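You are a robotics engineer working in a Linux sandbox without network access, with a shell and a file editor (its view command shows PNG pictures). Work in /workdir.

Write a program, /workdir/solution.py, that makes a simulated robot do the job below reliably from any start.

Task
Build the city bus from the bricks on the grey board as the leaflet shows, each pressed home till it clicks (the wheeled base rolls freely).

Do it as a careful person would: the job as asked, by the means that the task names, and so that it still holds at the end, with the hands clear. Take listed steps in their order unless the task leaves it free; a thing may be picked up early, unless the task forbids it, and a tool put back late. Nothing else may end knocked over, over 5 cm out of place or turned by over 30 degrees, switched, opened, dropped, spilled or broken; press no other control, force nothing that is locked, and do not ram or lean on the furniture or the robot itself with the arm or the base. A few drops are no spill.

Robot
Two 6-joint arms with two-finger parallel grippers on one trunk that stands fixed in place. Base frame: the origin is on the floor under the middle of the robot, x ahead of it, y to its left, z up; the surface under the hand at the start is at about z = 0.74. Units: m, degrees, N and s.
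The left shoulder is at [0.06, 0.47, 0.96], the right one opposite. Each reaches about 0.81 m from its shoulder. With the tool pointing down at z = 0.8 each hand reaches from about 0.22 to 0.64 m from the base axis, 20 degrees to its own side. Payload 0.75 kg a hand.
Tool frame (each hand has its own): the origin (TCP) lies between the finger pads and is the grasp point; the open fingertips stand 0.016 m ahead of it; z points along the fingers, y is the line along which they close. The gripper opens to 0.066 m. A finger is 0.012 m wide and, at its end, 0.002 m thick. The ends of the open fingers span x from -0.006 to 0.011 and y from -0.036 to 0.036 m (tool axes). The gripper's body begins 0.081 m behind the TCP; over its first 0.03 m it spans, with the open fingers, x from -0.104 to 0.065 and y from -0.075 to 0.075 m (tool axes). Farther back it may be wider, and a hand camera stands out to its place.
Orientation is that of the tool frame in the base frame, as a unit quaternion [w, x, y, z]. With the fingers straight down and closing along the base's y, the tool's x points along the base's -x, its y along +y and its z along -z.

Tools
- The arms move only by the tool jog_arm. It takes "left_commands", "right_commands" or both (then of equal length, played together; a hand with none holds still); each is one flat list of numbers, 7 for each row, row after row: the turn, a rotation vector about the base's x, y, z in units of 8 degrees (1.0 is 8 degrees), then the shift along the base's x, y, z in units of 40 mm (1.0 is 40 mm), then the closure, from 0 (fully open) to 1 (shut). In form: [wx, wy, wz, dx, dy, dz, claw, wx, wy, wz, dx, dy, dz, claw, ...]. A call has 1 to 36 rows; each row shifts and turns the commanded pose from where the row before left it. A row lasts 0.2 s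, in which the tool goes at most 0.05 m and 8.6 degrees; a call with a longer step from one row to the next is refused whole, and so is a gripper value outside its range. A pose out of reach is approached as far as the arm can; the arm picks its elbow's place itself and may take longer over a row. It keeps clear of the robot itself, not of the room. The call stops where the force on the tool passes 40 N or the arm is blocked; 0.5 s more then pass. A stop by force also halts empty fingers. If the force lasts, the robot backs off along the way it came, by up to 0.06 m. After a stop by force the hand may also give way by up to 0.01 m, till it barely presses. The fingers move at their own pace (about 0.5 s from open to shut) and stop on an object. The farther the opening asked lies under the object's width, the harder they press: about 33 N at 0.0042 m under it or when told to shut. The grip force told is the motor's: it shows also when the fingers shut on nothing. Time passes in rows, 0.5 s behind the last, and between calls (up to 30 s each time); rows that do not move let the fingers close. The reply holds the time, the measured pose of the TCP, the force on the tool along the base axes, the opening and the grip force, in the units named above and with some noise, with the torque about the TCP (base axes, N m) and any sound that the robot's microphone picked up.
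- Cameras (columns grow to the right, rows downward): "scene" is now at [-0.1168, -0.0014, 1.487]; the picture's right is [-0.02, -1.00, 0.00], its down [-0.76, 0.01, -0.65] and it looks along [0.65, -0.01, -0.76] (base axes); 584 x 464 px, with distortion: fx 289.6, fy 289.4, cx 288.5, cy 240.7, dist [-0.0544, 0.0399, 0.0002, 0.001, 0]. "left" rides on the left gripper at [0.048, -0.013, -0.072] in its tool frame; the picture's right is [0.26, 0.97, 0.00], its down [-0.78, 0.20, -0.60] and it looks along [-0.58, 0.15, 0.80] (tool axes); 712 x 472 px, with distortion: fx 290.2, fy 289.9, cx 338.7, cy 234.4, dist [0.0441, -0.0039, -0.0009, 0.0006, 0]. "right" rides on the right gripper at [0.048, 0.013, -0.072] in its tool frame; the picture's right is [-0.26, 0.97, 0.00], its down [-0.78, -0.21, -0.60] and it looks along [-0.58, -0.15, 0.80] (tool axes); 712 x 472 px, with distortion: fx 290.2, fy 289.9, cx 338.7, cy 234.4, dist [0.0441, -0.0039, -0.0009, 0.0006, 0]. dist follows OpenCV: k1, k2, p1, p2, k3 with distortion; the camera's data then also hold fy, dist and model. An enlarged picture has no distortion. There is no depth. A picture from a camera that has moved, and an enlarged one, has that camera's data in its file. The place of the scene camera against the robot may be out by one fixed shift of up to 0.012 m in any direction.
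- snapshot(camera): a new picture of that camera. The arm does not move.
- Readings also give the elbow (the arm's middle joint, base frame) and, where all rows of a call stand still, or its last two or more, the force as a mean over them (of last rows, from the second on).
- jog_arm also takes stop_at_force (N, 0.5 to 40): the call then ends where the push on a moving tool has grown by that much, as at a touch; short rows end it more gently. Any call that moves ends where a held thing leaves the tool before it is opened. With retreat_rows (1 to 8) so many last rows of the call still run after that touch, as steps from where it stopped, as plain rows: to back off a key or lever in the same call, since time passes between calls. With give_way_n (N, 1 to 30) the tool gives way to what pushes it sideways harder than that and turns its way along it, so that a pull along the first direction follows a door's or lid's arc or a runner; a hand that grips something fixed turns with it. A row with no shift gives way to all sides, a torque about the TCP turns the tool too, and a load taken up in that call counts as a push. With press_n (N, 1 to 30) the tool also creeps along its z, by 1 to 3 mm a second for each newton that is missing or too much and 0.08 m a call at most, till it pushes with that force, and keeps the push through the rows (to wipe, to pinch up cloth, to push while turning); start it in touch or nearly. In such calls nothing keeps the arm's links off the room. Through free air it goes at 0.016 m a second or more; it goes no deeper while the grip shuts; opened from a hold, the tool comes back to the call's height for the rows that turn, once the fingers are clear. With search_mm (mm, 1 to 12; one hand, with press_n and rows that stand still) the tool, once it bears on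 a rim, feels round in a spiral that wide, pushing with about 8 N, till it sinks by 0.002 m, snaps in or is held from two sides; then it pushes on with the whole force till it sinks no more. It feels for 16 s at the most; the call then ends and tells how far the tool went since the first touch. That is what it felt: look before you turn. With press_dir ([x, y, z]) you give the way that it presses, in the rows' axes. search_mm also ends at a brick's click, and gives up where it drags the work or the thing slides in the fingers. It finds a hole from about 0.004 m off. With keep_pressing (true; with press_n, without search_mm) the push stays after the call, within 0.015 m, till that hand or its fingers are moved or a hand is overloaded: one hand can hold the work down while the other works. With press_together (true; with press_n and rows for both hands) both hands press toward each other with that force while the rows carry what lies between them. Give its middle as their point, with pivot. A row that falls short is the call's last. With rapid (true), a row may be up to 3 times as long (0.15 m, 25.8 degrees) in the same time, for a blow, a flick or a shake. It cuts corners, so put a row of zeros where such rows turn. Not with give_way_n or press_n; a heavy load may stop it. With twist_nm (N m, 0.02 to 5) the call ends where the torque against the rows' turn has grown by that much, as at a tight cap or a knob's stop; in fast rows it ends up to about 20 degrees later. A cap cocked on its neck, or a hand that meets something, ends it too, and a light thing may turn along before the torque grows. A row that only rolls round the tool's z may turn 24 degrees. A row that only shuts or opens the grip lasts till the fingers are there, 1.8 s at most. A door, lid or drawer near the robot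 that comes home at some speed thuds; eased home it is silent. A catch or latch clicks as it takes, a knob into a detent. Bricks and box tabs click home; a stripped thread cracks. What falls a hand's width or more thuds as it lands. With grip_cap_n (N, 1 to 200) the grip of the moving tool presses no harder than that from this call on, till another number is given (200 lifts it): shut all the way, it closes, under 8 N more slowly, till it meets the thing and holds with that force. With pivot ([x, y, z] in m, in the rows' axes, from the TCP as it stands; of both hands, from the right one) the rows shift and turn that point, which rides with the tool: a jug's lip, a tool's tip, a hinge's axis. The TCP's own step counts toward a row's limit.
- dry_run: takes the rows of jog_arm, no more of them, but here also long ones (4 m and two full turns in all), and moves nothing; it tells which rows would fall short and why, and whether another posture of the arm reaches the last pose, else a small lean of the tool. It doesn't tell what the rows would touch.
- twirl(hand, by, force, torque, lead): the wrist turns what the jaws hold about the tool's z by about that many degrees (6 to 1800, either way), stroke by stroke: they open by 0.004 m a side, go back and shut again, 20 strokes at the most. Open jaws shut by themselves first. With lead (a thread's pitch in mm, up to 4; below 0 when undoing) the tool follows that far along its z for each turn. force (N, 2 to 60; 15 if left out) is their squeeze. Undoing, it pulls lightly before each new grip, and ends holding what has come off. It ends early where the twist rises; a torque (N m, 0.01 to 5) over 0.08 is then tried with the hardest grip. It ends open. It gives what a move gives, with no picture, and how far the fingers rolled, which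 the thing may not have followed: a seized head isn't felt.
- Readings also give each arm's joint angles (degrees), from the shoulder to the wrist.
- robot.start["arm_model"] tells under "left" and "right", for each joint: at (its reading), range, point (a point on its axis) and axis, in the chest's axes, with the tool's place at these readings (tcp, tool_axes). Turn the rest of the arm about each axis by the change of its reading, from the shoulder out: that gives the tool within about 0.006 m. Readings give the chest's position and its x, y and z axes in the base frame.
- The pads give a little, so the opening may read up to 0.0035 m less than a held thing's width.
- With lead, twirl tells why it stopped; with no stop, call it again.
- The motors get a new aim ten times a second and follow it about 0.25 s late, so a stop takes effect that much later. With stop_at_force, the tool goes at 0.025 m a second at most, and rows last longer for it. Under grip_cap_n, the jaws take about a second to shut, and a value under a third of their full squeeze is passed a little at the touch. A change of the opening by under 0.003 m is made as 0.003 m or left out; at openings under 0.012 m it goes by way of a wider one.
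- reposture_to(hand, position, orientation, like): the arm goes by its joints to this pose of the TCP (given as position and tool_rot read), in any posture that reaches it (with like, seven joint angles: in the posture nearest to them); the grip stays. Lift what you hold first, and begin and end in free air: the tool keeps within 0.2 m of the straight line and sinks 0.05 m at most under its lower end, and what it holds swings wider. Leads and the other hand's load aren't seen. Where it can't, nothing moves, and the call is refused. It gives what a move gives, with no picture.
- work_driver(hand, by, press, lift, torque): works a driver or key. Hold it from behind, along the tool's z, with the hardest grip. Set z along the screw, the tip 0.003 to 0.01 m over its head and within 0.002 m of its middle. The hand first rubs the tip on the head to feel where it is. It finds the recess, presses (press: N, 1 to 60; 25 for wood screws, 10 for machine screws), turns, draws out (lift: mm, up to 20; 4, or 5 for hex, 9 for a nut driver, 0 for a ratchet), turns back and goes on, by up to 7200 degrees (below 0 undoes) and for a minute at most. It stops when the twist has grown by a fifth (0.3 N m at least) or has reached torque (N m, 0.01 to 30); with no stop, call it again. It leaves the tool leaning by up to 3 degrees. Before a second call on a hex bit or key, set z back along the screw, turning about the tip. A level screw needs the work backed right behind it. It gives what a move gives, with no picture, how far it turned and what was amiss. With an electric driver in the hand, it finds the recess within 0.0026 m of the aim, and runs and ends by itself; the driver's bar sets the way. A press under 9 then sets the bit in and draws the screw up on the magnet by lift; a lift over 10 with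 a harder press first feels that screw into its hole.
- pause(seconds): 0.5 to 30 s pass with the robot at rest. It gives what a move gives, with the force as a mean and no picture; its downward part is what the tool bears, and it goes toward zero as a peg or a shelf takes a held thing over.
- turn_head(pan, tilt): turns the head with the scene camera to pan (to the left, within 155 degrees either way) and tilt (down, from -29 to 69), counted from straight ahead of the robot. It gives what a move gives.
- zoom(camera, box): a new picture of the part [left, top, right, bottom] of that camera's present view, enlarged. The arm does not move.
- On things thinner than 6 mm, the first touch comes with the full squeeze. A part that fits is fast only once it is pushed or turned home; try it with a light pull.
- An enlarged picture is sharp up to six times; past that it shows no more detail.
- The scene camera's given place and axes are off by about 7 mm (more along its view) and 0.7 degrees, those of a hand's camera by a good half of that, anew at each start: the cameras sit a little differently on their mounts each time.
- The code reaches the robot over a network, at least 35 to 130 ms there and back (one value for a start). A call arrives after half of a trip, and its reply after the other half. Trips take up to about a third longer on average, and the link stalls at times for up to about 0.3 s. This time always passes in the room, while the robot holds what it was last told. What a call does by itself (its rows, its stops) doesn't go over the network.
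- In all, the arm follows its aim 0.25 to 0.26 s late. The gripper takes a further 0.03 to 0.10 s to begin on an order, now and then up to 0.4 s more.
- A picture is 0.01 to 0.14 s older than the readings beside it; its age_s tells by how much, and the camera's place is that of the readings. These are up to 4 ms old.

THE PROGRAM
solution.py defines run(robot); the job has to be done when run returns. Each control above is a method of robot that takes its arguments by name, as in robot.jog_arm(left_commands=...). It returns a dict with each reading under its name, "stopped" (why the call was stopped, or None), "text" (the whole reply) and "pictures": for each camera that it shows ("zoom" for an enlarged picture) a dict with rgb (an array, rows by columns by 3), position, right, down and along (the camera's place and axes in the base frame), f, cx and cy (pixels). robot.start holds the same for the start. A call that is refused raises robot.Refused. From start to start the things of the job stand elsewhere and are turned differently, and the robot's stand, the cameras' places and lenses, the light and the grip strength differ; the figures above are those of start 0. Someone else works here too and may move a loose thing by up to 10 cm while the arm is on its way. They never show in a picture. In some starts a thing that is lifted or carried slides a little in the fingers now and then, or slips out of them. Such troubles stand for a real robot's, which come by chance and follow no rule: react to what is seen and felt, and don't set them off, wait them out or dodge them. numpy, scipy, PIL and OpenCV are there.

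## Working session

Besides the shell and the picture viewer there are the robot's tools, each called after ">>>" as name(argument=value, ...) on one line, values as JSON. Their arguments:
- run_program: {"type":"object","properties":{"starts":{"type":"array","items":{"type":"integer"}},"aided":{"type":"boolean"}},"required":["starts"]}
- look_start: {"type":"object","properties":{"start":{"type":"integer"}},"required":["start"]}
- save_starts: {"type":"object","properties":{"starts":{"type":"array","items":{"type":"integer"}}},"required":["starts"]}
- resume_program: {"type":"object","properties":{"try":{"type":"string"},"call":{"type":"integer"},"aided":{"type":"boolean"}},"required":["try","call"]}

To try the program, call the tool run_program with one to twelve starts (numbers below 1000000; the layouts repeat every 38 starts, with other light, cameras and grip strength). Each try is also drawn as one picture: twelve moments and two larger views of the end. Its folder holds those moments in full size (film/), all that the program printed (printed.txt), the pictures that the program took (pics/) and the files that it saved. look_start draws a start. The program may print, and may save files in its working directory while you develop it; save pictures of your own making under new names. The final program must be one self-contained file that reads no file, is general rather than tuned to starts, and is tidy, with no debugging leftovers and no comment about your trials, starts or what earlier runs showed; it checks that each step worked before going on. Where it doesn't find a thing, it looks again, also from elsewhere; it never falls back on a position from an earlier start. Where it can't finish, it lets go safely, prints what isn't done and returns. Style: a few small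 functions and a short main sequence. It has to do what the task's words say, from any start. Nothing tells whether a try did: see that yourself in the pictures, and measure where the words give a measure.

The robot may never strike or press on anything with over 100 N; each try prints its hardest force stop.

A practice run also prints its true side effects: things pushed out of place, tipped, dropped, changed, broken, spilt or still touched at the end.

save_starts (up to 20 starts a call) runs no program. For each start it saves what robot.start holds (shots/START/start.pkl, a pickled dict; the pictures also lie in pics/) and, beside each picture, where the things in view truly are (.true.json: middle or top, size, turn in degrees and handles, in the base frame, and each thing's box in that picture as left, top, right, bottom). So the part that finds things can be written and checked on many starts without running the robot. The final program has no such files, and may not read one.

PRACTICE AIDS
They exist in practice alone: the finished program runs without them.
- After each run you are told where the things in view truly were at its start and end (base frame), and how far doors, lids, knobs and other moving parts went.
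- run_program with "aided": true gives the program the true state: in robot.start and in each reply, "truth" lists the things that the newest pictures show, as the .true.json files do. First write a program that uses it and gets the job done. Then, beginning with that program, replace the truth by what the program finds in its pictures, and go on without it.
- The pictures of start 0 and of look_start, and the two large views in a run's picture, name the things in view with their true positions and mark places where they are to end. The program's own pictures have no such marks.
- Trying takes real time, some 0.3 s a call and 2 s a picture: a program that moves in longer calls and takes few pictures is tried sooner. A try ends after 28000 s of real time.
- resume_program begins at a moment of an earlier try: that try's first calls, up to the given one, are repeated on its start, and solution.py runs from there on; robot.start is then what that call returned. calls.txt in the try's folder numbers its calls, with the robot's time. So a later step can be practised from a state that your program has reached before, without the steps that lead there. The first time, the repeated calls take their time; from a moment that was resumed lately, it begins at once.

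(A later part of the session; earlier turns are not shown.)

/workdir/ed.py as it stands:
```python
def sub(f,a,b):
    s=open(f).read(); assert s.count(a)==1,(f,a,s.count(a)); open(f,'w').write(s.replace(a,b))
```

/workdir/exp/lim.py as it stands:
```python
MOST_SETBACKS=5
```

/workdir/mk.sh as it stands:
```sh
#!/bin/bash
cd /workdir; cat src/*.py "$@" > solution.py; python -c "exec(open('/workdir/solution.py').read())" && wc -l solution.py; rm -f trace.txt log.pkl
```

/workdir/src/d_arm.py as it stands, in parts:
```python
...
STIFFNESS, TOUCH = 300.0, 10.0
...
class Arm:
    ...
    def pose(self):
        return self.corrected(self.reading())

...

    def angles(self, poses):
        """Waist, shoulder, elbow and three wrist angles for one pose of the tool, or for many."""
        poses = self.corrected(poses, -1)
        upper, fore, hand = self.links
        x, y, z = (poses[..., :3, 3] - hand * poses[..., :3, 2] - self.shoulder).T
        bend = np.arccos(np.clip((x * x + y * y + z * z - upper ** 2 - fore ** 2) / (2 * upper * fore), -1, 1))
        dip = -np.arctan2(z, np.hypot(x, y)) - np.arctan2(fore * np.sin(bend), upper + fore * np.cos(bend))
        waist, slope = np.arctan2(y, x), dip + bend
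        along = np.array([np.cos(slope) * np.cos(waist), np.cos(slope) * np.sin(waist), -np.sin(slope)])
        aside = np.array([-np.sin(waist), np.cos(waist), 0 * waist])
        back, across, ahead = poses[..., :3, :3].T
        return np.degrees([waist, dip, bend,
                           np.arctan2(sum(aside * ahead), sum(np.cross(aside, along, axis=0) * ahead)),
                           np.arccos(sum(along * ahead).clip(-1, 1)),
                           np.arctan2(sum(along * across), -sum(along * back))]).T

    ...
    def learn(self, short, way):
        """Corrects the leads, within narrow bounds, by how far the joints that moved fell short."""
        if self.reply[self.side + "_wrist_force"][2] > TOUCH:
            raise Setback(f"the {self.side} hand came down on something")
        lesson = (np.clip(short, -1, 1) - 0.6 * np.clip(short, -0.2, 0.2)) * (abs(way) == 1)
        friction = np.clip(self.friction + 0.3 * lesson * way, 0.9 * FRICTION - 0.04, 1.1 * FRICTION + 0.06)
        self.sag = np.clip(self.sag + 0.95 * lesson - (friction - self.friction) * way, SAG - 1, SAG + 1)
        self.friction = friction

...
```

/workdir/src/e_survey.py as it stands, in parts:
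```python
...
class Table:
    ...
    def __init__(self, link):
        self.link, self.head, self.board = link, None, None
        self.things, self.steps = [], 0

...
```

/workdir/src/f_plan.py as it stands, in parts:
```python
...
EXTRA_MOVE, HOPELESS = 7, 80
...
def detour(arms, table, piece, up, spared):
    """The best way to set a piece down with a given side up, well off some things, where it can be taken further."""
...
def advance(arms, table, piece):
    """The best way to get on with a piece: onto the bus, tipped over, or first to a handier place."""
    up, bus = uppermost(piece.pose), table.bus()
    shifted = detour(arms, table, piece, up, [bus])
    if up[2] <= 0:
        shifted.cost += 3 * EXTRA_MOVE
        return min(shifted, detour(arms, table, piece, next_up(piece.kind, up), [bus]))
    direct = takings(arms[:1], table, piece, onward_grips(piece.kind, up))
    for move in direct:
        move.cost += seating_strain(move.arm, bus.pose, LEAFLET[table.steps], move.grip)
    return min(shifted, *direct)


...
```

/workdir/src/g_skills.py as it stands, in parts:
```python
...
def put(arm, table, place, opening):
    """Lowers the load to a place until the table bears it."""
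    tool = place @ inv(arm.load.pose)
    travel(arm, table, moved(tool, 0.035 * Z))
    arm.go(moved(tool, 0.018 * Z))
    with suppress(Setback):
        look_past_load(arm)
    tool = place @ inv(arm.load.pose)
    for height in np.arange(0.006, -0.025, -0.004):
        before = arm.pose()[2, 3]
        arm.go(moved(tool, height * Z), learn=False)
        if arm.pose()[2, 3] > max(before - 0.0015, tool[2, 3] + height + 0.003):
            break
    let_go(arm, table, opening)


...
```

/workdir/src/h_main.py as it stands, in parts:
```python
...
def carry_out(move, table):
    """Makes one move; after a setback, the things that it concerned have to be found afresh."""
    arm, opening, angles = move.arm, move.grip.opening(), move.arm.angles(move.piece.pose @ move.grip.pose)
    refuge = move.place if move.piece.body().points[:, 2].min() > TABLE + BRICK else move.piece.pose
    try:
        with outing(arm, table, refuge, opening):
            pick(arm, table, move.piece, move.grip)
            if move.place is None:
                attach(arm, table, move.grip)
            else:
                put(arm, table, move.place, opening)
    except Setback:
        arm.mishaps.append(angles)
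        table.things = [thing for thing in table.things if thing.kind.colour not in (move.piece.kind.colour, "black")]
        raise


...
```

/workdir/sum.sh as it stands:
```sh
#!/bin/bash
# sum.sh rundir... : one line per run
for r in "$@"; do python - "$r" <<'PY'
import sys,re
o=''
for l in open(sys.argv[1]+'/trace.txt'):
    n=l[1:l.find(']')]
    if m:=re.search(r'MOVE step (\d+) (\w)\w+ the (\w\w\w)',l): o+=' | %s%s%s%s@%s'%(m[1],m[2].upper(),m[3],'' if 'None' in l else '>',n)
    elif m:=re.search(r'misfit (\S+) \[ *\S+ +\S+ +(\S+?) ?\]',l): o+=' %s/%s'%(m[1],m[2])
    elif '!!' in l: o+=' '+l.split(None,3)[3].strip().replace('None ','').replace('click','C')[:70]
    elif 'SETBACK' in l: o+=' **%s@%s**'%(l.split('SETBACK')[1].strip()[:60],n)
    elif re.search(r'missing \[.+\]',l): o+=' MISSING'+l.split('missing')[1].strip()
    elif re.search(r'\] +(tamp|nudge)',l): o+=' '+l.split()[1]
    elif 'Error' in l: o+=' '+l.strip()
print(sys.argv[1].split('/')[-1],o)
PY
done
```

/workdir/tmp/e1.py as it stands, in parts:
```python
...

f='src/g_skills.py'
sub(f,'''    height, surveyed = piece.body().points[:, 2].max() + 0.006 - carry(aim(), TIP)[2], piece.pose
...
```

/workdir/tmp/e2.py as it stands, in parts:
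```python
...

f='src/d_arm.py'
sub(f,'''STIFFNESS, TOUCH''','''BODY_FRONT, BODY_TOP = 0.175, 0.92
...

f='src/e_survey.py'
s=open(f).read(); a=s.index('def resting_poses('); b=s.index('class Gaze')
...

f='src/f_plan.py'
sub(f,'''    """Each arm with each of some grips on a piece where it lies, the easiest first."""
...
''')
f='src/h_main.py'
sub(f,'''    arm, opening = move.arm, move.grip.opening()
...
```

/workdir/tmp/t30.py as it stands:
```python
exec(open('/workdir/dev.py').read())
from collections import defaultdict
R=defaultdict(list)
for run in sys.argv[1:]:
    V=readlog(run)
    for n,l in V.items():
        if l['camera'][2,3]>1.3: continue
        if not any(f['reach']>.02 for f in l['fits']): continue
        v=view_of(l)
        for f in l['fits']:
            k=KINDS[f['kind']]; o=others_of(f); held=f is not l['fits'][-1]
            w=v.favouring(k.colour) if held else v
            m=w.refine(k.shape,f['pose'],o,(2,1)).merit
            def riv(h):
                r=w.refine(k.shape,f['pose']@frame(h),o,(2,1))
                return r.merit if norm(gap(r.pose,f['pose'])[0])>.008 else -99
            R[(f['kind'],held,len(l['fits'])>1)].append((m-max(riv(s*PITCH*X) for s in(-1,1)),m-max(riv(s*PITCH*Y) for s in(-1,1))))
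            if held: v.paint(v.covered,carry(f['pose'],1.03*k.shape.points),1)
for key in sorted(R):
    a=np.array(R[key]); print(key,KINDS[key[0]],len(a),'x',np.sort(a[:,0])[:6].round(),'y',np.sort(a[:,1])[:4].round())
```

View /workdir/tmp/a.png

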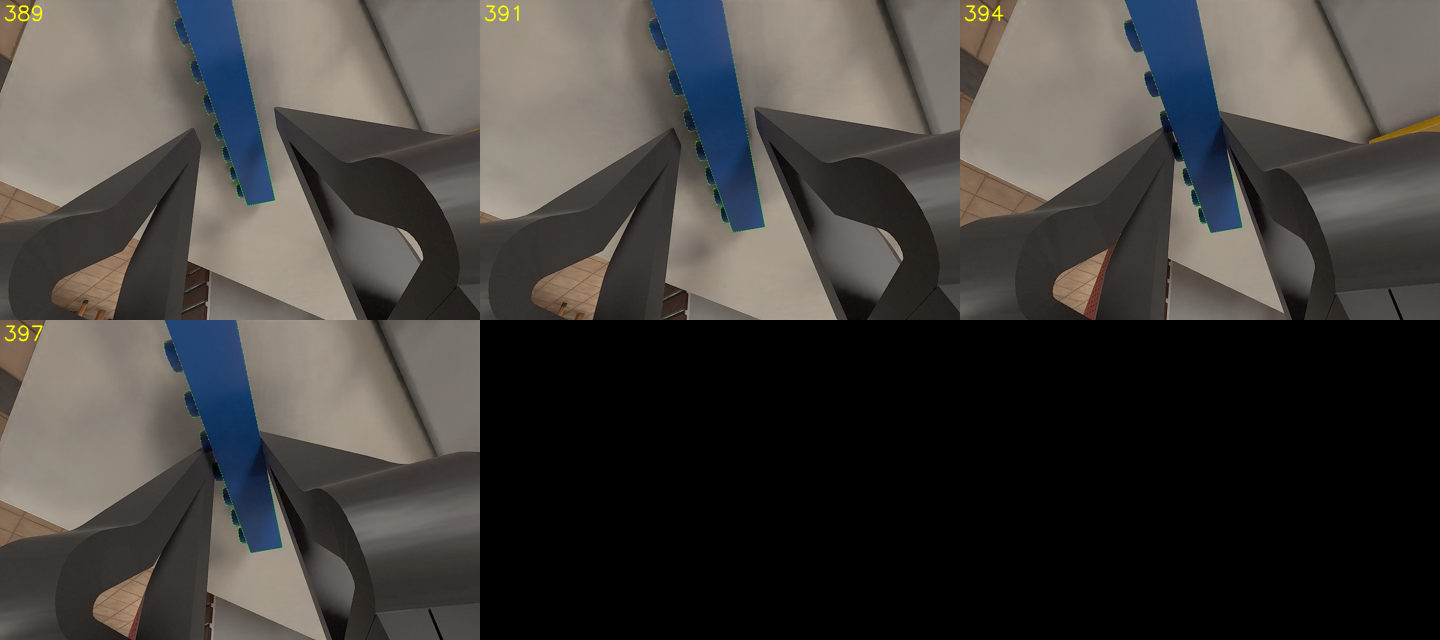

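```bash
cd /workdir && python - <<'E'
from ed import sub
sub('src/d_arm.py','''    def angles(self, poses):''','''    def touches(self):
        return self.reply[self.side + "_wrist_force"][2] > TOUCH

    def angles(self, poses):''')
sub('src/d_arm.py','''        if self.reply[self.side + "_wrist_force"][2] > TOUCH:
            raise''','''        if self.touches():
            raise''')
sub('src/g_skills.py','''        if arm.pose()[2, 3] > max(before''','''        if arm.touches() or arm.pose()[2, 3] > max(before''')
sub('src/e_survey.py','''        self.things, self.steps = [], 0''','''        self.things, self.steps, self.detours = [], 0, Counter()''')
sub('src/f_plan.py','''    shifted = detour(arms, table, piece, up, [bus])
''','''    shifted = detour(arms, table, piece, up, [bus])
    shifted.cost += EXTRA_MOVE * table.detours[table.steps, piece.kind] ** 2
''')
sub('src/h_main.py','''                put(arm, table, move.place, opening)
''','''                put(arm, table, move.place, opening)
                table.detours[table.steps, move.piece.kind] += 1
''')
E
grep -E "MOVE|SETBACK" runs/019_start15/trace.txt | tail -13 | sed -E 's/ +/ /g; s/ t[0-9]+ cpu.*//' | cut -c1-190; ./t.sh 019_start15 727 735 120;  ./t.sh 019_start15 805 807 120; ./t.sh 019_start14 172 178 120;  ./t.sh 019_start14 51 55 120
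```

```text
[670] MOVE step 8 right the red 4x4 plate cost 17 at [347.5 13.9 746. ][ 0. -0. 0.1] to None w64 bother 0.0
[687] SETBACK TEST DROP
[698] MOVE step 8 right the red 4x4 plate cost 61 at [ 424.1 -276.5 756.6][179.4 14.4 0. ] to [425.5 -72.5 756.6][142.7 109.8 0. ] w64 bother 0.5
[726] MOVE step 8 right the red 4x4 plate cost 32 at [424.8 -75.4 756.6][143. 109.3 0. ] to [ 352.6 -347.8 777.8][-89.4 -11.9 11.9] w64 bother 2.0
[734] SETBACK the red 4x4 plate is not where it was
[743] MOVE step 8 right the red 4x4 plate cost 32 at [424.8 -74.4 756.6][143.3 109. 0. ] to [ 349.8 -337.6 777.8][ -15.8 119.2 -119.2] w64 bother 2.0
[777] MOVE step 8 right the red 4x4 plate cost 32 at [ 372.2 -380.9 756.6][178.1 26.3 0. ] to [ 349.8 -337.6 777.8][ -15.8 119.2 -119.2] w64 bother 2.0
[804] MOVE step 8 right the red 4x4 plate cost 37 at [ 350.7 -336.7 776.9][ -16.2 118.6 -119. ] to [380.5 -72.6 746. ][-0. -0. 30.1] w64 bother 2.5
[806] SETBACK the red 4x4 plate is not where it was
[814] MOVE step 8 right the red 4x4 plate cost 37 at [ 352.1 -335.6 777.8][ 57.6 76. -57.6] to [ 351.1 -312.7 746. ][ 0. -0. -89.9] w64 bother 2.5
[847] MOVE step 8 right the red 4x4 plate cost 19 at [ 380.9 -313.8 746. ][-0. -0. 0.2] to None w64 bother 0.0
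[914] MOVE step 9 left the yellow 1x2 brick cost 20 at [465.4 402.8 740. ][ -0. 0. 108.7] to [335.3 17.3 746. ][-0. -0. 90.1] w16 bother 0.0
[940] MOVE step 9 right the yellow 1x2 brick cost 9 at [334.2 12.8 746. ][-0. -0. 90.6] to None w16 bother 0.0
[727] GO [0.7 0.3 -1.] [0.2 0.1 -0.2] Fz3.2 w65.9
[728] fit red 0.81/206 [-9.1 -5. 10.][0.9 -0.8 -1.3]
[728] anchor [10.1 16. 10.1] [-4.3 0.7 4.9] q [64. -40. 74. -43. 59. 111.]
[729] go [0.9 1.6 0.7] [0.4 -0.1 -0.] Fz4.1 w65.9
[730] fit red 0.77/202 [-1. 2.2 -1.7][0.8 -0.2 0.6]
[731] go [0.4 1.8 -0.6] [0.3 -0.3 -0.3] Fz5.1 w65.9
[732] fit red 0.77/211 [0.4 -0.3 -0.][-0.1 0.1 -0.]
[733] GO [2.5 2.3 2.2] [0.4 -0.7 -0.2] Fz5.8 w65.9
[734] fit red 0.20/-79 [3.1 3.8 -4.6][4. -7.6 -3.8]
[734] SETBACK the red 4x4 plate is not where it was
[734] withdraw
[805] GO [-0.3 -1.4 -0.9] [-0.3 0.2 0.1] Fz3.9 w65.9
[806] fit red 0.68/112 [-31.3 -11.6 6.7][0.7 0.4 1.2]
[806] SETBACK the red 4x4 plate is not where it was
[806] withdraw
[807] GO [-1.3 -1.5 2.3] [-0.2 -0.2 -0.1] Fz-1.9 w65.9
[172] GO [-1.5 1.4 -0.4] [0.2 0.1 -0.3] Fz2.7 w66.0
[173] fit red 0.76/125 [-0.5 0.7 -0.3][0.9 -0.4 -0.3]
[173] anchor [12.4 -10.1 -0.4] [-1.3 1.7 -6.1] q [33. -58. 91. 2. 56. 27.]
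[174] go [2.2 -0.2 0.8] [0.1 -0.3 -0.1] Fz4.2 w66.0
[175] fit red 0.81/163 [-0.3 0.5 -0.2][-0.5 -1. -0.3]
[176] GO [5.1 6.1 6.1] [0.3 -1.5 0.4] Fz12.3 w66.0
[177] fit red 0.43/11 [2. 3.7 6.2][-9.9 -0.9 10.8]
[177] SETBACK the red sloped brick is not where it was
[177] withdraw
[178] GO [-5.1 0.3 0.6] [0.2 -0.6 0.] Fz-5.3 w66.0
[51] GO [-3.3 -0.6 -1.4] [0.3 0.6 0.1] Fz2.2 w30.0
[52] fit blue 0.76/155 [2.2 -0.1 0.6][-0.5 -0.1 0.1]
[52] anchor [12.7 -12.1 -0.6] [-0.7 1.2 -6.4] q [35. -67. 106. 1. 51. -62.]
[53] go [1.9 -1.4 1.9] [-0.1 -0.2 -0.1] Fz5.1 w30.0
[54] fit blue 0.82/147 [51.8 -15.3 -0.5][0.2 -0.4 0.2]
[54] SETBACK the blue 1x8 brick is not where it was
[54] withdraw
[55] GO [-2.1 -0.3 2.3] [-0.2 -0.9 0.4] Fz-6. w30.0
```

```bash
cd /workdir && ./mk.sh exp/dbg.py exp/lim.py
```

```text
1489 solution.py
```

>>> run_program(starts=[13,16,17,1,3,5,7], aided=true)

```text
start 13: the program ran to its end; ended at 1146 s after 631 calls; force stops 0; side effects: none; picture: runs/020_start13/film.png
truly, at the start (base frame, m): black wheeled base middle [0.478, -0.406, 0.764], turned -107.0 degrees; blue one-by-eight brick middle [0.307, -0.312, 0.758], turned -90.0 degrees; blue one-by-eight brick middle [0.552, 0.148, 0.758], turned 142.0 degrees; red two-by-four sloped brick middle [0.362, -0.281, 0.758], turned 179.0 degrees; yellow one-by-four window frame middle [0.295, -0.428, 0.767], turned 10.0 degrees; yellow one-by-four window frame middle [0.435, 0.029, 0.767], turned -37.0 degrees; white one-by-four window frame middle [0.281, 0.117, 0.767], turned 66.0 degrees; white one-by-four window frame middle [0.39, 0.31, 0.761], turned 77.0 degrees; red four-by-four building plate middle [0.468, 0.257, 0.751], turned -94.0 degrees; red four-by-four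 building plate middle [0.316, -0.524, 0.749], turned -111.0 degrees; yellow one-by-two brick middle [0.384, 0.154, 0.758], turned 94.0 degrees; building board middle [0.437, -0.112, 0.743], turned -89.0 degrees; toy wheel middle [0.458, -0.332, 0.76], turned to -0.0 degrees (shut 0.0, open 360.0); toy wheel middle [0.421, -0.457, 0.76], turned to -0.0 degrees (shut 0.0, open 360.0); toy wheel middle [0.535, -0.355, 0.76], turned to -0.0 degrees (shut 0.0, open 360.0)
truly, at the end (base frame, m): black wheeled base middle [0.492, -0.35, 0.764], turned -90.0 degrees; blue one-by-eight brick middle [0.468, -0.366, 0.79], turned -90.0 degrees; blue one-by-eight brick middle [0.516, -0.366, 0.79], turned 90.0 degrees; red two-by-four sloped brick middle [0.493, -0.286, 0.79], turned 90.0 degrees; yellow one-by-four window frame middle [0.468, -0.366, 0.819], turned 90.0 degrees; yellow one-by-four window frame middle [0.516, -0.366, 0.818], turned -90.0 degrees; white one-by-four window frame middle [0.493, -0.31, 0.818], turned 180.0 degrees; white one-by-four window frame middle [0.492, -0.422, 0.819], turned 0.0 degrees; red four-by-four building plate middle [0.492, -0.334, 0.841], turned 90.0 degrees; red four-by-four building plate middle [0.492, -0.398, 0.841], turned -90.0 degrees; yellow one-by-two brick middle [0.493, -0.31, 0.854], turned -1.0 degrees; toy wheel middle [0.452, -0.415, 0.76], turned to 19.1 degrees (shut 0.0, open 360.0); toy wheel middle [0.453, -0.284, 0.76], turned to 22.1 degrees (shut 0.0, open 360.0); toy wheel middle [0.533, -0.285, 0.76], turned to 10.1 degrees (shut 0.0, open 360.0); building board middle [0.437, -0.112, 0.743], turned -89.0 degrees
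truly, parts that move: toy wheel turns from 0 (shut) to 360 (open) degrees: -0 at the start, -2.9 to -0 on the way, -2.9 at the end; toy wheel turns from 0 (shut) to 360 (open) degrees: -0 at the start, -0 to -0 on the way, -0 at the end; toy wheel turns from 0 (shut) to 360 (open) degrees: -0 at the start, -0.1 to -0 on the way, -0.1 at the end; toy wheel turns from 0 (shut) to 360 (open) degrees: -0 at the start, -0 to -0 on the way, -0 at the end; toy wheel turns from 0 (shut) to 360 (open) degrees: -0.1 at the start, -0.1 to -0.1 on the way, -0.1 at the end; toy wheel turns from 0 (shut) to 360 (open) degrees: -2.9 at the start, -2.9 to -2.9 on the way, -2.9 at the end; toy wheel turns from 0 (shut) to 360 (open) degrees: 2.9 at the start, 2.9 to 2.9 on the way, 2.9 at the end; toy wheel turns from 0 (shut) to 360 (open) degrees: -2.3 at the start, -2.3 to -2.3 on the way, -2.3 at the end
The bus is built, and every piece has clicked home.
calls 631 real 1981 cpu 399

start 16: the program ran to its end; ended at 1112 s after 605 calls; force stops 0; side effects: none; picture: runs/020_start16/film.png
truly, at the start (base frame, m): black wheeled base middle [0.57, -0.31, 0.764], turned -145.0 degrees; blue one-by-eight brick middle [0.353, -0.268, 0.758], turned -90.0 degrees; blue one-by-eight brick middle [0.338, 0.294, 0.758], turned 39.0 degrees; red two-by-four sloped brick middle [0.413, -0.21, 0.758], turned -14.0 degrees; yellow one-by-four window frame middle [0.384, -0.414, 0.767], turned 102.0 degrees; yellow one-by-four window frame middle [0.505, 0.092, 0.767], turned -16.0 degrees; white one-by-four window frame middle [0.511, 0.149, 0.767], turned -6.0 degrees; white one-by-four window frame middle [0.616, 0.21, 0.767], turned 9.0 degrees;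 red four-by-four building plate middle [0.466, 0.277, 0.751], turned -31.0 degrees; red four-by-four building plate middle [0.319, -0.423, 0.75], turned -3.0 degrees; yellow one-by-two brick middle [0.512, 0.195, 0.758], turned -132.0 degrees; building board middle [0.485, -0.07, 0.743], turned -90.0 degrees; toy wheel middle [0.494, -0.314, 0.76], turned to 0.0 degrees (shut 0.0, open 360.0); toy wheel middle [0.601, -0.24, 0.76], turned to -0.0 degrees (shut 0.0, open 360.0); toy wheel middle [0.646, -0.306, 0.76], turned to 0.0 degrees (shut 0.0, open 360.0)
truly, at the end (base frame, m): black wheeled base middle [0.548, -0.343, 0.764], turned -73.0 degrees; blue one-by-eight brick middle [0.53, -0.365, 0.79], turned -73.0 degrees; blue one-by-eight brick middle [0.576, -0.351, 0.79], turned -73.0 degrees; red two-by-four sloped brick middle [0.53, -0.282, 0.79], turned 107.0 degrees; yellow one-by-four window frame middle [0.53, -0.365, 0.819], turned -73.0 degrees; yellow one-by-four window frame middle [0.576, -0.351, 0.819], turned -73.0 degrees; white one-by-four window frame middle [0.536, -0.305, 0.819], turned -163.0 degrees; white one-by-four window frame middle [0.569, -0.412, 0.819], turned -163.0 degrees; red four-by-four building plate middle [0.543, -0.328, 0.841], turned -163.0 degrees; red four-by-four building plate middle [0.562, -0.389, 0.841], turned 107.0 degrees; yellow one-by-two brick middle [0.536, -0.305, 0.854], turned -163.0 degrees; toy wheel middle [0.529, -0.417, 0.76], turned to 20.2 degrees (shut 0.0, open 360.0); toy wheel middle [0.491, -0.293, 0.76], turned to -0.2 degrees (shut 0.0, open 360.0); toy wheel middle [0.568, -0.269, 0.76], turned to 18.5 degrees (shut 0.0, open 360.0)
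truly, parts that move: toy wheel turns from 0 (shut) to 360 (open) degrees: 0 at the start, 0 to 0 on the way, 0 at the end; toy wheel turns from 0 (shut) to 360 (open) degrees: -0 at the start, -0 to -0 on the way, 0 at the end; toy wheel turns from 0 (shut) to 360 (open) degrees: 0 at the start, 0 to 0 on the way, 0 at the end; toy wheel turns from 0 (shut) to 360 (open) degrees: -0 at the start, -0 to -0 on the way, 0 at the end; toy wheel turns from 0 (shut) to 360 (open) degrees: 0.8 at the start, 0.8 to 0.8 on the way, 0.8 at the end; toy wheel turns from 0 (shut) to 360 (open) degrees: 0 at the start, 0 to 0 on the way, 0 at the end; toy wheel turns from 0 (shut) to 360 (open) degrees: 0.6 at the start, 0.6 to 0.6 on the way, 0.6 at the end; toy wheel turns from 0 (shut) to 360 (open) degrees: 0.3 at the start, 0.3 to 0.3 on the way, 0.3 at the end
The bus is built, and every piece has clicked home.
calls 605 real 1864 cpu 370

start 17: the program ran to its end; ended at 1288 s after 729 calls; force stops 0; side effects: none; picture: runs/020_start17/film.png
truly, at the start (base frame, m): black wheeled base middle [0.631, -0.189, 0.764], turned 79.0 degrees; blue one-by-eight brick middle [0.39, -0.168, 0.758], turned -90.0 degrees; blue one-by-eight brick middle [0.387, 0.28, 0.758], turned -173.0 degrees; red two-by-four sloped brick middle [0.483, -0.134, 0.758], turned -12.0 degrees; yellow one-by-four window frame middle [0.456, -0.331, 0.767], turned -178.0 degrees; yellow one-by-four window frame middle [0.541, 0.207, 0.767], turned 160.0 degrees; white one-by-four window frame middle [0.402, 0.459, 0.761], turned -5.0 degrees; white one-by-four window frame middle [0.523, 0.285, 0.767], turned 145.0 degrees; red four-by-four building plate middle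 [0.496, 0.455, 0.745], turned 94.0 degrees; red four-by-four building plate middle [0.52, -0.252, 0.751], turned -180.0 degrees; yellow one-by-two brick middle [0.593, 0.388, 0.758], turned -50.0 degrees; building board middle [0.522, 0.03, 0.743], turned -90.0 degrees; toy wheel middle [0.605, -0.117, 0.76], turned to 0.0 degrees (shut 0.0, open 360.0)
truly, at the end (base frame, m): black wheeled base middle [0.564, -0.25, 0.764], turned -59.0 degrees; blue one-by-eight brick middle [0.576, -0.224, 0.79], turned 121.0 degrees; blue one-by-eight brick middle [0.535, -0.248, 0.79], turned -59.0 degrees; red two-by-four sloped brick middle [0.597, -0.305, 0.79], turned -59.0 degrees; yellow one-by-four window frame middle [0.535, -0.248, 0.819], turned -59.0 degrees; white one-by-four window frame middle [0.527, -0.188, 0.818], turned 31.0 degrees; white one-by-four window frame middle [0.584, -0.284, 0.819], turned 31.0 degrees; red four-by-four building plate middle [0.572, -0.263, 0.841], turned 31.0 degrees; red four-by-four building plate middle [0.539, -0.208, 0.841], turned 121.0 degrees; yellow one-by-two brick middle [0.584, -0.284, 0.854], turned -149.0 degrees; toy wheel middle [0.563, -0.326, 0.76], turned to 31.2 degrees (shut 0.0, open 360.0); toy wheel middle [0.496, -0.214, 0.76], turned to 40.6 degrees (shut 0.0, open 360.0); toy wheel middle [0.565, -0.173, 0.76], turned to 46.7 degrees (shut 0.0, open 360.0)
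truly, parts that move: toy wheel turns from 0 (shut) to 360 (open) degrees: 0 at the start, 0 to 0 on the way, 0 at the end; toy wheel turns from 0 (shut) to 360 (open) degrees: -0 at the start, -0.1 to -0 on the way, -0.1 at the end; toy wheel turns from 0 (shut) to 360 (open) degrees: 0 at the start, 0 to 0 on the way, -0 at the end; toy wheel turns from 0 (shut) to 360 (open) degrees: 0 at the start, -0.1 to 0 on the way, -0.1 at the end; toy wheel turns from 0 (shut) to 360 (open) degrees: 0 at the start, 0 to 0 on the way, 0 at the end; toy wheel turns from 0 (shut) to 360 (open) degrees: -0.1 at the start, -0.1 to -0.1 on the way, -0.1 at the end; toy wheel turns from 0 (shut) to 360 (open) degrees: -1.6 at the start, -1.6 to -1.6 on the way, -1.6 at the end; toy wheel turns from 0 (shut) to 360 (open) degrees: -1.8 at the start, -1.8 to -1.8 on the way, -1.8 at the end
Setback: the fingers do not get round the red 4x4 plate.
The bus is built, and every piece has clicked home.
calls 729 real 2089 cpu 407

start 1: the program ran to its end; ended at 1200 s after 665 calls; force stops 0; side effects: none; picture: runs/020_start1/film.png
truly, at the start (base frame, m): black wheeled base middle [0.548, -0.348, 0.764], turned -67.0 degrees; blue one-by-eight brick middle [0.353, -0.268, 0.758], turned -90.0 degrees; blue one-by-eight brick middle [0.353, 0.176, 0.758], turned -166.0 degrees; red two-by-four sloped brick middle [0.408, -0.238, 0.758], turned 179.0 degrees; yellow one-by-four window frame middle [0.357, -0.415, 0.767], turned 103.0 degrees; yellow one-by-four window frame middle [0.447, 0.107, 0.767], turned -133.0 degrees; white one-by-four window frame middle [0.435, 0.356, 0.761], turned 155.0 degrees; white one-by-four window frame middle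 [0.383, 0.28, 0.767], turned 119.0 degrees; red four-by-four building plate middle [0.572, 0.219, 0.751], turned 174.0 degrees; red four-by-four building plate middle [0.429, -0.393, 0.751], turned -180.0 degrees; yellow one-by-two brick middle [0.557, 0.341, 0.752], turned -61.0 degrees; building board middle [0.485, -0.07, 0.743], turned -90.0 degrees; toy wheel middle [0.486, -0.304, 0.76], turned to 0.0 degrees (shut 0.0, open 360.0)
truly, at the end (base frame, m): black wheeled base middle [0.541, -0.338, 0.764], turned -67.0 degrees; blue one-by-eight brick middle [0.525, -0.362, 0.79], turned -67.0 degrees; blue one-by-eight brick middle [0.57, -0.344, 0.79], turned 113.0 degrees; red two-by-four sloped brick middle [0.516, -0.279, 0.79], turned 113.0 degrees; yellow one-by-four window frame middle [0.525, -0.362, 0.818], turned 113.0 degrees; yellow one-by-four window frame middle [0.569, -0.344, 0.819], turned -67.0 degrees; white one-by-four window frame middle [0.569, -0.405, 0.819], turned 23.0 degrees; white one-by-four window frame middle [0.526, -0.302, 0.818], turned 23.0 degrees; red four-by-four building plate middle [0.535, -0.324, 0.841], turned -67.0 degrees; red four-by-four building plate middle [0.56, -0.383, 0.841], turned -67.0 degrees; yellow one-by-two brick middle [0.525, -0.302, 0.854], turned -157.0 degrees; toy wheel middle [0.53, -0.414, 0.76], turned to -46.7 degrees (shut 0.0, open 360.0); toy wheel middle [0.479, -0.294, 0.76], turned to -75.2 degrees (shut 0.0, open 360.0); toy wheel middle [0.553, -0.263, 0.76], turned to -0.6 degrees (shut 0.0, open 360.0)
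truly, parts that move: toy wheel turns from 0 (shut) to 360 (open) degrees: 0 at the start, 0 to 0 on the way, 0 at the end; toy wheel turns from 0 (shut) to 360 (open) degrees: 0 at the start, 0 to 1.4 on the way, 1.4 at the end; toy wheel turns from 0 (shut) to 360 (open) degrees: 0 at the start, 0 to 0 on the way, 0 at the end; toy wheel turns from 0 (shut) to 360 (open) degrees: 0 at the start, -2.5 to 0.6 on the way, -2.5 at the end; toy wheel turns from 0 (shut) to 360 (open) degrees: 0 at the start, 0 to 0 on the way, 0 at the end; toy wheel turns from 0 (shut) to 360 (open) degrees: 8.1 at the start, 5.4 to 8.1 on the way, 5.4 at the end; toy wheel turns from 0 (shut) to 360 (open) degrees: 8.1 at the start, 8 to 8.1 on the way, 8 at the end; toy wheel turns from 0 (shut) to 360 (open) degrees: 8.2 at the start, 7.1 to 9.3 on the way, 9.3 at the end
The bus is built, and every piece has clicked home.
calls 665 real 1983 cpu 422

start 3: the program ran to its end; ended at 1096 s after 595 calls; force stops 0; side effects: none; picture: runs/020_start3/film.png
truly, at the start (base frame, m): black wheeled base middle [0.531, -0.285, 0.764], turned -89.0 degrees; blue one-by-eight brick middle [0.353, -0.268, 0.758], turned -90.0 degrees; blue one-by-eight brick middle [0.44, 0.328, 0.756], turned 100.0 degrees; red two-by-four sloped brick middle [0.408, -0.238, 0.758], turned 179.0 degrees; yellow one-by-four window frame middle [0.334, -0.428, 0.767], turned 175.0 degrees; yellow one-by-four window frame middle [0.51, 0.1, 0.767], turned 5.0 degrees; white one-by-four window frame middle [0.619, 0.217, 0.767], turned -151.0 degrees; white one-by-four window frame middle [0.451, 0.211, 0.767], turned -70.0 degrees; red four-by-four building plate middle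 [0.546, 0.333, 0.749], turned 33.0 degrees; red four-by-four building plate middle [0.426, -0.379, 0.751], turned 55.0 degrees; yellow one-by-two brick middle [0.346, 0.251, 0.758], turned -127.0 degrees; building board middle [0.485, -0.07, 0.743], turned -90.0 degrees; toy wheel middle [0.49, -0.22, 0.76], turned to 0.0 degrees (shut 0.0, open 360.0); toy wheel middle [0.57, -0.219, 0.76], turned to 0.0 degrees (shut 0.0, open 360.0); toy wheel middle [0.492, -0.35, 0.76], turned to 0.0 degrees (shut 0.0, open 360.0)
truly, at the end (base frame, m): black wheeled base middle [0.53, -0.295, 0.764], turned -89.0 degrees; blue one-by-eight brick middle [0.507, -0.312, 0.79], turned -89.0 degrees; blue one-by-eight brick middle [0.555, -0.311, 0.79], turned 91.0 degrees; red two-by-four sloped brick middle [0.529, -0.231, 0.79], turned 91.0 degrees; yellow one-by-four window frame middle [0.507, -0.312, 0.819], turned -89.0 degrees; yellow one-by-four window frame middle [0.555, -0.311, 0.818], turned -89.0 degrees; white one-by-four window frame middle [0.532, -0.367, 0.819], turned 1.0 degrees; white one-by-four window frame middle [0.529, -0.255, 0.818], turned -179.0 degrees; red four-by-four building plate middle [0.53, -0.279, 0.841], turned -179.0 degrees; red four-by-four building plate middle [0.532, -0.343, 0.841], turned -89.0 degrees; yellow one-by-two brick middle [0.529, -0.255, 0.854], turned -179.0 degrees; toy wheel middle [0.492, -0.361, 0.76], turned to 73.1 degrees (shut 0.0, open 360.0); toy wheel middle [0.489, -0.231, 0.76], turned to 64.4 degrees (shut 0.0, open 360.0); toy wheel middle [0.569, -0.229, 0.76], turned to 43.0 degrees (shut 0.0, open 360.0)
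truly, parts that move: toy wheel turns from 0 (shut) to 360 (open) degrees: 0 at the start, -0.8 to 0.4 on the way, 0.1 at the end; toy wheel turns from 0 (shut) to 360 (open) degrees: 0 at the start, -2.3 to 0 on the way, -1.8 at the end; toy wheel turns from 0 (shut) to 360 (open) degrees: 0 at the start, -2.9 to 8.9 on the way, 8.9 at the end; toy wheel turns from 0 (shut) to 360 (open) degrees: 0 at the start, -5.9 to 0 on the way, -3.2 at the end; toy wheel turns from 0 (shut) to 360 (open) degrees: -6.4 at the start, -6.5 to 1.7 on the way, 1.1 at the end; toy wheel turns from 0 (shut) to 360 (open) degrees: -6.6 at the start, -6.7 to 1.9 on the way, -1.3 at the end; toy wheel turns from 0 (shut) to 360 (open) degrees: -8.2 at the start, -10.8 to -7.5 on the way, -10.8 at the end; toy wheel turns from 0 (shut) to 360 (open) degrees: -8.3 at the start, -9.3 to -7.6 on the way, -9.3 at the end
The bus is built, and every piece has clicked home.
calls 595 real 1837 cpu 360

start 5: the program ran to its end; ended at 1248 s after 670 calls; force stops 0; side effects: none; picture: runs/020_start5/film.png
truly, at the start (base frame, m): black wheeled base middle [0.581, -0.309, 0.764], turned 116.0 degrees; blue one-by-eight brick middle [0.321, -0.261, 0.757], turned -65.0 degrees; blue one-by-eight brick middle [0.354, 0.131, 0.758], turned -88.0 degrees; red two-by-four sloped brick middle [0.408, -0.238, 0.758], turned 179.0 degrees; yellow one-by-four window frame middle [0.408, -0.448, 0.767], turned 26.0 degrees; yellow one-by-four window frame middle [0.4, 0.1, 0.767], turned -90.0 degrees; white one-by-four window frame middle [0.485, 0.167, 0.767], turned -65.0 degrees; white one-by-four window frame middle [0.333, 0.242, 0.767], turned 16.0 degrees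; red four-by-four building plate middle [0.61, 0.219, 0.751], turned -3.0 degrees; red four-by-four building plate middle [0.432, -0.376, 0.751], turned 79.0 degrees; yellow one-by-two brick middle [0.385, 0.292, 0.758], turned 91.0 degrees; building board middle [0.485, -0.07, 0.743], turned -90.0 degrees; toy wheel middle [0.517, -0.268, 0.76], turned to 0.0 degrees (shut 0.0, open 360.0); toy wheel middle [0.589, -0.233, 0.76], turned to -0.0 degrees (shut 0.0, open 360.0)
truly, at the end (base frame, m): black wheeled base middle [0.56, -0.341, 0.764], turned 91.0 degrees; blue one-by-eight brick middle [0.536, -0.358, 0.79], turned 91.0 degrees; blue one-by-eight brick middle [0.584, -0.357, 0.79], turned -89.0 degrees; red two-by-four sloped brick middle [0.559, -0.277, 0.79], turned 91.0 degrees; yellow one-by-four window frame middle [0.536, -0.358, 0.819], turned 91.0 degrees; yellow one-by-four window frame middle [0.584, -0.357, 0.819], turned -89.0 degrees; white one-by-four window frame middle [0.561, -0.413, 0.819], turned -179.0 degrees; white one-by-four window frame middle [0.56, -0.301, 0.819], turned -179.0 degrees; red four-by-four building plate middle [0.56, -0.325, 0.841], turned 91.0 degrees; red four-by-four building plate middle [0.561, -0.389, 0.841], turned 1.0 degrees; yellow one-by-two brick middle [0.56, -0.301, 0.854], turned 0.0 degrees; toy wheel middle [0.521, -0.407, 0.76], turned to -58.9 degrees (shut 0.0, open 360.0); toy wheel middle [0.519, -0.277, 0.76], turned to -37.7 degrees (shut 0.0, open 360.0); toy wheel middle [0.6, -0.276, 0.76], turned to -15.3 degrees (shut 0.0, open 360.0)
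truly, parts that move: toy wheel turns from 0 (shut) to 360 (open) degrees: 0 at the start, -0.4 to 0 on the way, -0.4 at the end; toy wheel turns from 0 (shut) to 360 (open) degrees: -0 at the start, -2.2 to -0 on the way, -2.2 at the end; toy wheel turns from 0 (shut) to 360 (open) degrees: -0 at the start, -0 to -0 on the way, -0 at the end; toy wheel turns from 0 (shut) to 360 (open) degrees: 0 at the start, 0 to 0 on the way, 0 at the end; toy wheel turns from 0 (shut) to 360 (open) degrees: -1.5 at the start, -1.5 to -1.5 on the way, -1.5 at the end; toy wheel turns from 0 (shut) to 360 (open) degrees: -0.7 at the start, -0.7 to -0.7 on the way, -0.7 at the end; toy wheel turns from 0 (shut) to 360 (open) degrees: -2.3 at the start, -2.3 to -2.3 on the way, -2.3 at the end; toy wheel turns from 0 (shut) to 360 (open) degrees: -0.4 at the start, -0.4 to -0.4 on the way, -0.4 at the end
The bus is built, and every piece has clicked home.
calls 670 real 2097 cpu 417

start 7: the program ran to its end; ended at 1334 s after 700 calls; force stops 1, the hardest at 42 N; side effects: none; picture: runs/020_start7/film.png
truly, at the start (base frame, m): black wheeled base middle [0.541, -0.204, 0.764], turned 45.0 degrees; blue one-by-eight brick middle [0.359, -0.238, 0.758], turned 22.0 degrees; blue one-by-eight brick middle [0.35, 0.238, 0.758], turned -89.0 degrees; red two-by-four sloped brick middle [0.401, -0.131, 0.758], turned 178.0 degrees; yellow one-by-four window frame middle [0.307, -0.317, 0.765], turned 41.0 degrees; yellow one-by-four window frame middle [0.445, 0.206, 0.767], turned 129.0 degrees; white one-by-four window frame middle [0.356, 0.37, 0.767], turned 150.0 degrees; white one-by-four window frame middle [0.598, 0.379, 0.767], turned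 15.0 degrees; red four-by-four building plate middle [0.481, 0.352, 0.751], turned -137.0 degrees; red four-by-four building plate middle [0.416, -0.341, 0.751], turned 177.0 degrees; yellow one-by-two brick middle [0.542, 0.244, 0.758], turned 77.0 degrees; toy wheel middle [0.466, -0.222, 0.76], turned to -0.0 degrees (shut 0.0, open 360.0); building board middle [0.479, 0.036, 0.743], turned -90.0 degrees; toy wheel middle [0.558, -0.13, 0.76], turned to -0.0 degrees (shut 0.0, open 360.0); toy wheel middle [0.523, -0.279, 0.76], turned to -0.0 degrees (shut 0.0, open 360.0); toy wheel middle [0.615, -0.187, 0.76], turned to -0.0 degrees (shut 0.0, open 360.0)
truly, at the end (base frame, m): black wheeled base middle [0.546, -0.237, 0.764], turned 106.0 degrees; blue one-by-eight brick middle [0.527, -0.259, 0.79], turned 106.0 degrees; blue one-by-eight brick middle [0.573, -0.246, 0.79], turned -74.0 degrees; red two-by-four sloped brick middle [0.529, -0.176, 0.79], turned 106.0 degrees; yellow one-by-four window frame middle [0.527, -0.259, 0.819], turned 106.0 degrees; yellow one-by-four window frame middle [0.573, -0.246, 0.819], turned 106.0 degrees; white one-by-four window frame middle [0.535, -0.199, 0.819], turned 16.0 degrees; white one-by-four window frame middle [0.565, -0.307, 0.818], turned -164.0 degrees; red four-by-four building plate middle [0.542, -0.222, 0.841], turned 16.0 degrees; red four-by-four building plate middle [0.559, -0.284, 0.841], turned 106.0 degrees; yellow one-by-two brick middle [0.535, -0.199, 0.854], turned 15.0 degrees; toy wheel middle [0.525, -0.311, 0.76], turned to -17.7 degrees (shut 0.0, open 360.0); toy wheel middle [0.49, -0.186, 0.76], turned to -26.0 degrees (shut 0.0, open 360.0); toy wheel middle [0.567, -0.164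, 0.76], turned to -5.4 degrees (shut 0.0, open 360.0)
truly, parts that move: toy wheel turns from 0 (shut) to 360 (open) degrees: -0 at the start, -0 to -0 on the way, 0 at the end; toy wheel turns from 0 (shut) to 360 (open) degrees: -0 at the start, -0 to -0 on the way, 0 at the end; toy wheel turns from 0 (shut) to 360 (open) degrees: -0 at the start, -0 to -0 on the way, 0 at the end; toy wheel turns from 0 (shut) to 360 (open) degrees: -0 at the start, -0 to -0 on the way, 0 at the end; toy wheel turns from 0 (shut) to 360 (open) degrees: 2 at the start, 2 to 2 on the way, 2 at the end; toy wheel turns from 0 (shut) to 360 (open) degrees: -0.1 at the start, -0.1 to -0.1 on the way, -0.1 at the end; toy wheel turns from 0 (shut) to 360 (open) degrees: 1.9 at the start, 1.9 to 1.9 on the way, 1.9 at the end; toy wheel turns from 0 (shut) to 360 (open) degrees: 1.3 at the start, 1.3 to 1.3 on the way, 1.3 at the end
Setback: the right arm was stopped: stopped in row 20 (right hand): the held thing left the tool; the commanded pose is now the measured one.
Setback: the left arm was stopped: stopped in row 4 (left hand): the held thing left the tool; the commanded pose is now the measured one.
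The bus is built, and every piece has clicked home.
calls 700 real 2216 cpu 449
```

```bash
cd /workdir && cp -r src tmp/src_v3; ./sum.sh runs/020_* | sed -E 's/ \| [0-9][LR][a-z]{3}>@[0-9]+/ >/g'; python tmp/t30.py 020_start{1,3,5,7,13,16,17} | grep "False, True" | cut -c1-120
```

```text
020_start1  | 0Rblu@22 1.8/4.2 1.7/4.2 0.3/3.2 C > | 1Rblu@107 1.0/4.3 0.9/4.3 1.9/14.6 0.1/3.3 C | 2Rred@156 0.6/3.7 C | 3Ryel@189 0.4/3.1 C > | 4Ryel@254 1.8/3.9 0.2/2.6 C > | 5Rwhi@324 1.6/4.1 0.9/4.1 0.8/4.1 0.6/1.9 C > | 6Rwhi@406 1.2/4.2 0.7/3.9 0.2/3. C > | 7Rred@481 0.1/3.4 C > | 8Rred@544 0.8/3.9 0.3/0.4 tamp C > | 9Ryel@638 C 0.2/0.
020_start13  > | 0Rblu@50 0.9/2.8 C > | 1Rblu@114 2.1/4.9 0.2/3.6 C | 2Rred@155 0.7/3.7 C | 3Ryel@188 0.4/2.8 C > | 4Ryel@249 1.6/4. 1.2/3.8 0.1/2.7 C > | 5Rwhi@325 0.8/2.8 C > | 6Rwhi@387 1.3/4.5 0.4/2.4 C | 7Rred@425 1.0/5.1 0.5/2.5 C > | 8Rred@499 1.0/3.9 0.2/0.3 tamp C > | 9Ryel@585 1.5/4.3 1.1/4.2 0.3/1.9 C
020_start16  > | 0Rblu@50 2.0/4.1 1.4/4.3 0.2/3.2 C > | 1Rblu@132 0.3/3.3 C | 2Rred@167 2.1/4.8 1.9/4.8 1.8/4.8 0.6/3.7 C | 3Ryel@227 0.5/2.5 C > | 4Ryel@290 0.1/1.8 C > | 5Rwhi@345 0.7/2.4 C > | 6Rwhi@407 0.3/1.8 C | 7Rred@435 0.7/4.1 C > | 8Rred@507 0.2/3.2 C > | 9Ryel@574 0.7/0.8 C
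020_start17  > > > | 0Rblu@112 0.4/3.2 C > | 1Rblu@168 1.3/5. 1.4/5. 1.0/4.7 0.2/4. C | 2Rred@223 0.8/3.8 C | 3Ryel@257 0.5/4.5 0.7/4. 1.5/4.7 0.5/0.7 C > | 4Ryel@342 0.2/1.2 C > | 5Rwhi@404 0.4/-0. C > | 6Rwhi@461 0.6/0.9 C | 7Rred@491 0.5/3.2 C > **the fingers do not get round the red 4x4 plate@588** > | 8Rred@627 0.2/2.9 C > | 9Ryel@695 0.2/0.5 C
020_start3  > | 0Rblu@49 0.3/3.2 C > | 1Rblu@110 1.5/4.3 0.1/3.4 C | 2Rred@152 0.7/3.5 C | 3Ryel@184 0.8/2.1 C > | 4Ryel@242 0.3/2.3 C > | 5Rwhi@300 0.7/1.3 C > | 6Rwhi@360 0.5/1.2 C | 7Rred@388 0.2/3.1 C > | 8Rred@454 1.0/4.1 1.1/3.9 1.2/11.7 0.5/3.7 0.4/3.4 0.2/0.6 tamp C > | 9Ryel@564 0.6/1.7 C
020_start5  > | 0Rblu@50 0.8/3.3 C > | 1Rblu@115 0.5/3.7 C | 2Rred@145 1.2/4.1 2.4/5.1 3.7/5. 1.4/4.2 C | 3Ryel@204 0.7/3.2 C > | 4Ryel@266 0.6/4.2 0.6/2.7 C > | 5Rwhi@334 0.6/4.7 C 0.6/0.6 > | 6Rwhi@396 0.4/1.7 C > | 7Rred@456 1.5/4.1 0.4/3. C > | 8Rred@527 0.3/3. 0.2/0.9 tamp C > | 9Ryel@618 1.6/4.2 0.9/3.9 0.2/0.6 C
020_start7  > | 0Rblu@53 2.2/4.2 0.5/4.3 stopped in row 2 (right hand): the force on the tool passed its limit  **the right arm was stopped: stopped in row 2 (right hand): th@92** 1.0/4.2 7.4/22.3 0.8/3.1 C > | 1Rblu@149 1.5/5. 0.9/4.7 0.4/3.8 C | 2Rred@199 0.6/3.6 C | 3Ryel@234 2.1/4.2 0.8/4.1 1.4/4.3 0.9/3.7 C > | 4Ryel@328 0.3/2.3 C > | 5Rwhi@391 0.6/1. C > | 6Rwhi@446 1.1/3.6 C 0.4/0.1 | 7Rred@487 stopped in row 20 (right hand): the held thing left the tool; the comm **the right arm was stopped: stopped in row 20 (right hand): t@497** > | 7Rred@540 0.1/3.1 C > stopped in row 4 (left hand): the held thing left the tool; the comman **the left arm was stopped: stopped in row 4 (left hand): the @589** | 8Rred@600 0.2/3. C > | 9Ryel@671 C 0.2/0.4
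(0, False, True) the black wheeled base 13 x [63. 66. 66. 66. 68. 77.] y [58. 66. 69. 69.]
(1, False, True) the black wheeled base 15 x [77. 87. 88. 92. 93. 95.] y [124. 125. 136. 139.]
(2, False, True) the black wheeled base 13 x [111. 129. 130. 131. 146. 151.] y [248. 258. 264. 268.]
(3, False, True) the black wheeled base 13 x [50. 68. 69. 70. 71. 81.] y [ 83. 111. 111. 111.]
(4, False, True) the black wheeled base 11 x [111. 118. 131. 132. 133. 137.] y [130. 146. 156. 157.]
(5, False, True) the black wheeled base 11 x [188. 253. 261. 263. 263. 271.] y [324. 368. 413. 424.]
(6, False, True) the black wheeled base 11 x [263. 269. 291. 309. 327. 328.] y [425. 433. 442. 478.]
(7, False, True) the black wheeled base 9 x [68. 70. 80. 83. 85. 87.] y [32. 42. 46. 49.]
(8, False, True) the black wheeled base 8 x [41. 44. 58. 66. 80. 82.] y [ 65.  66.  71. 101.]
(9, False, True) the black wheeled base 11 x [190. 233. 234. 237. 239. 240.] y [200. 265. 270. 284.]
```

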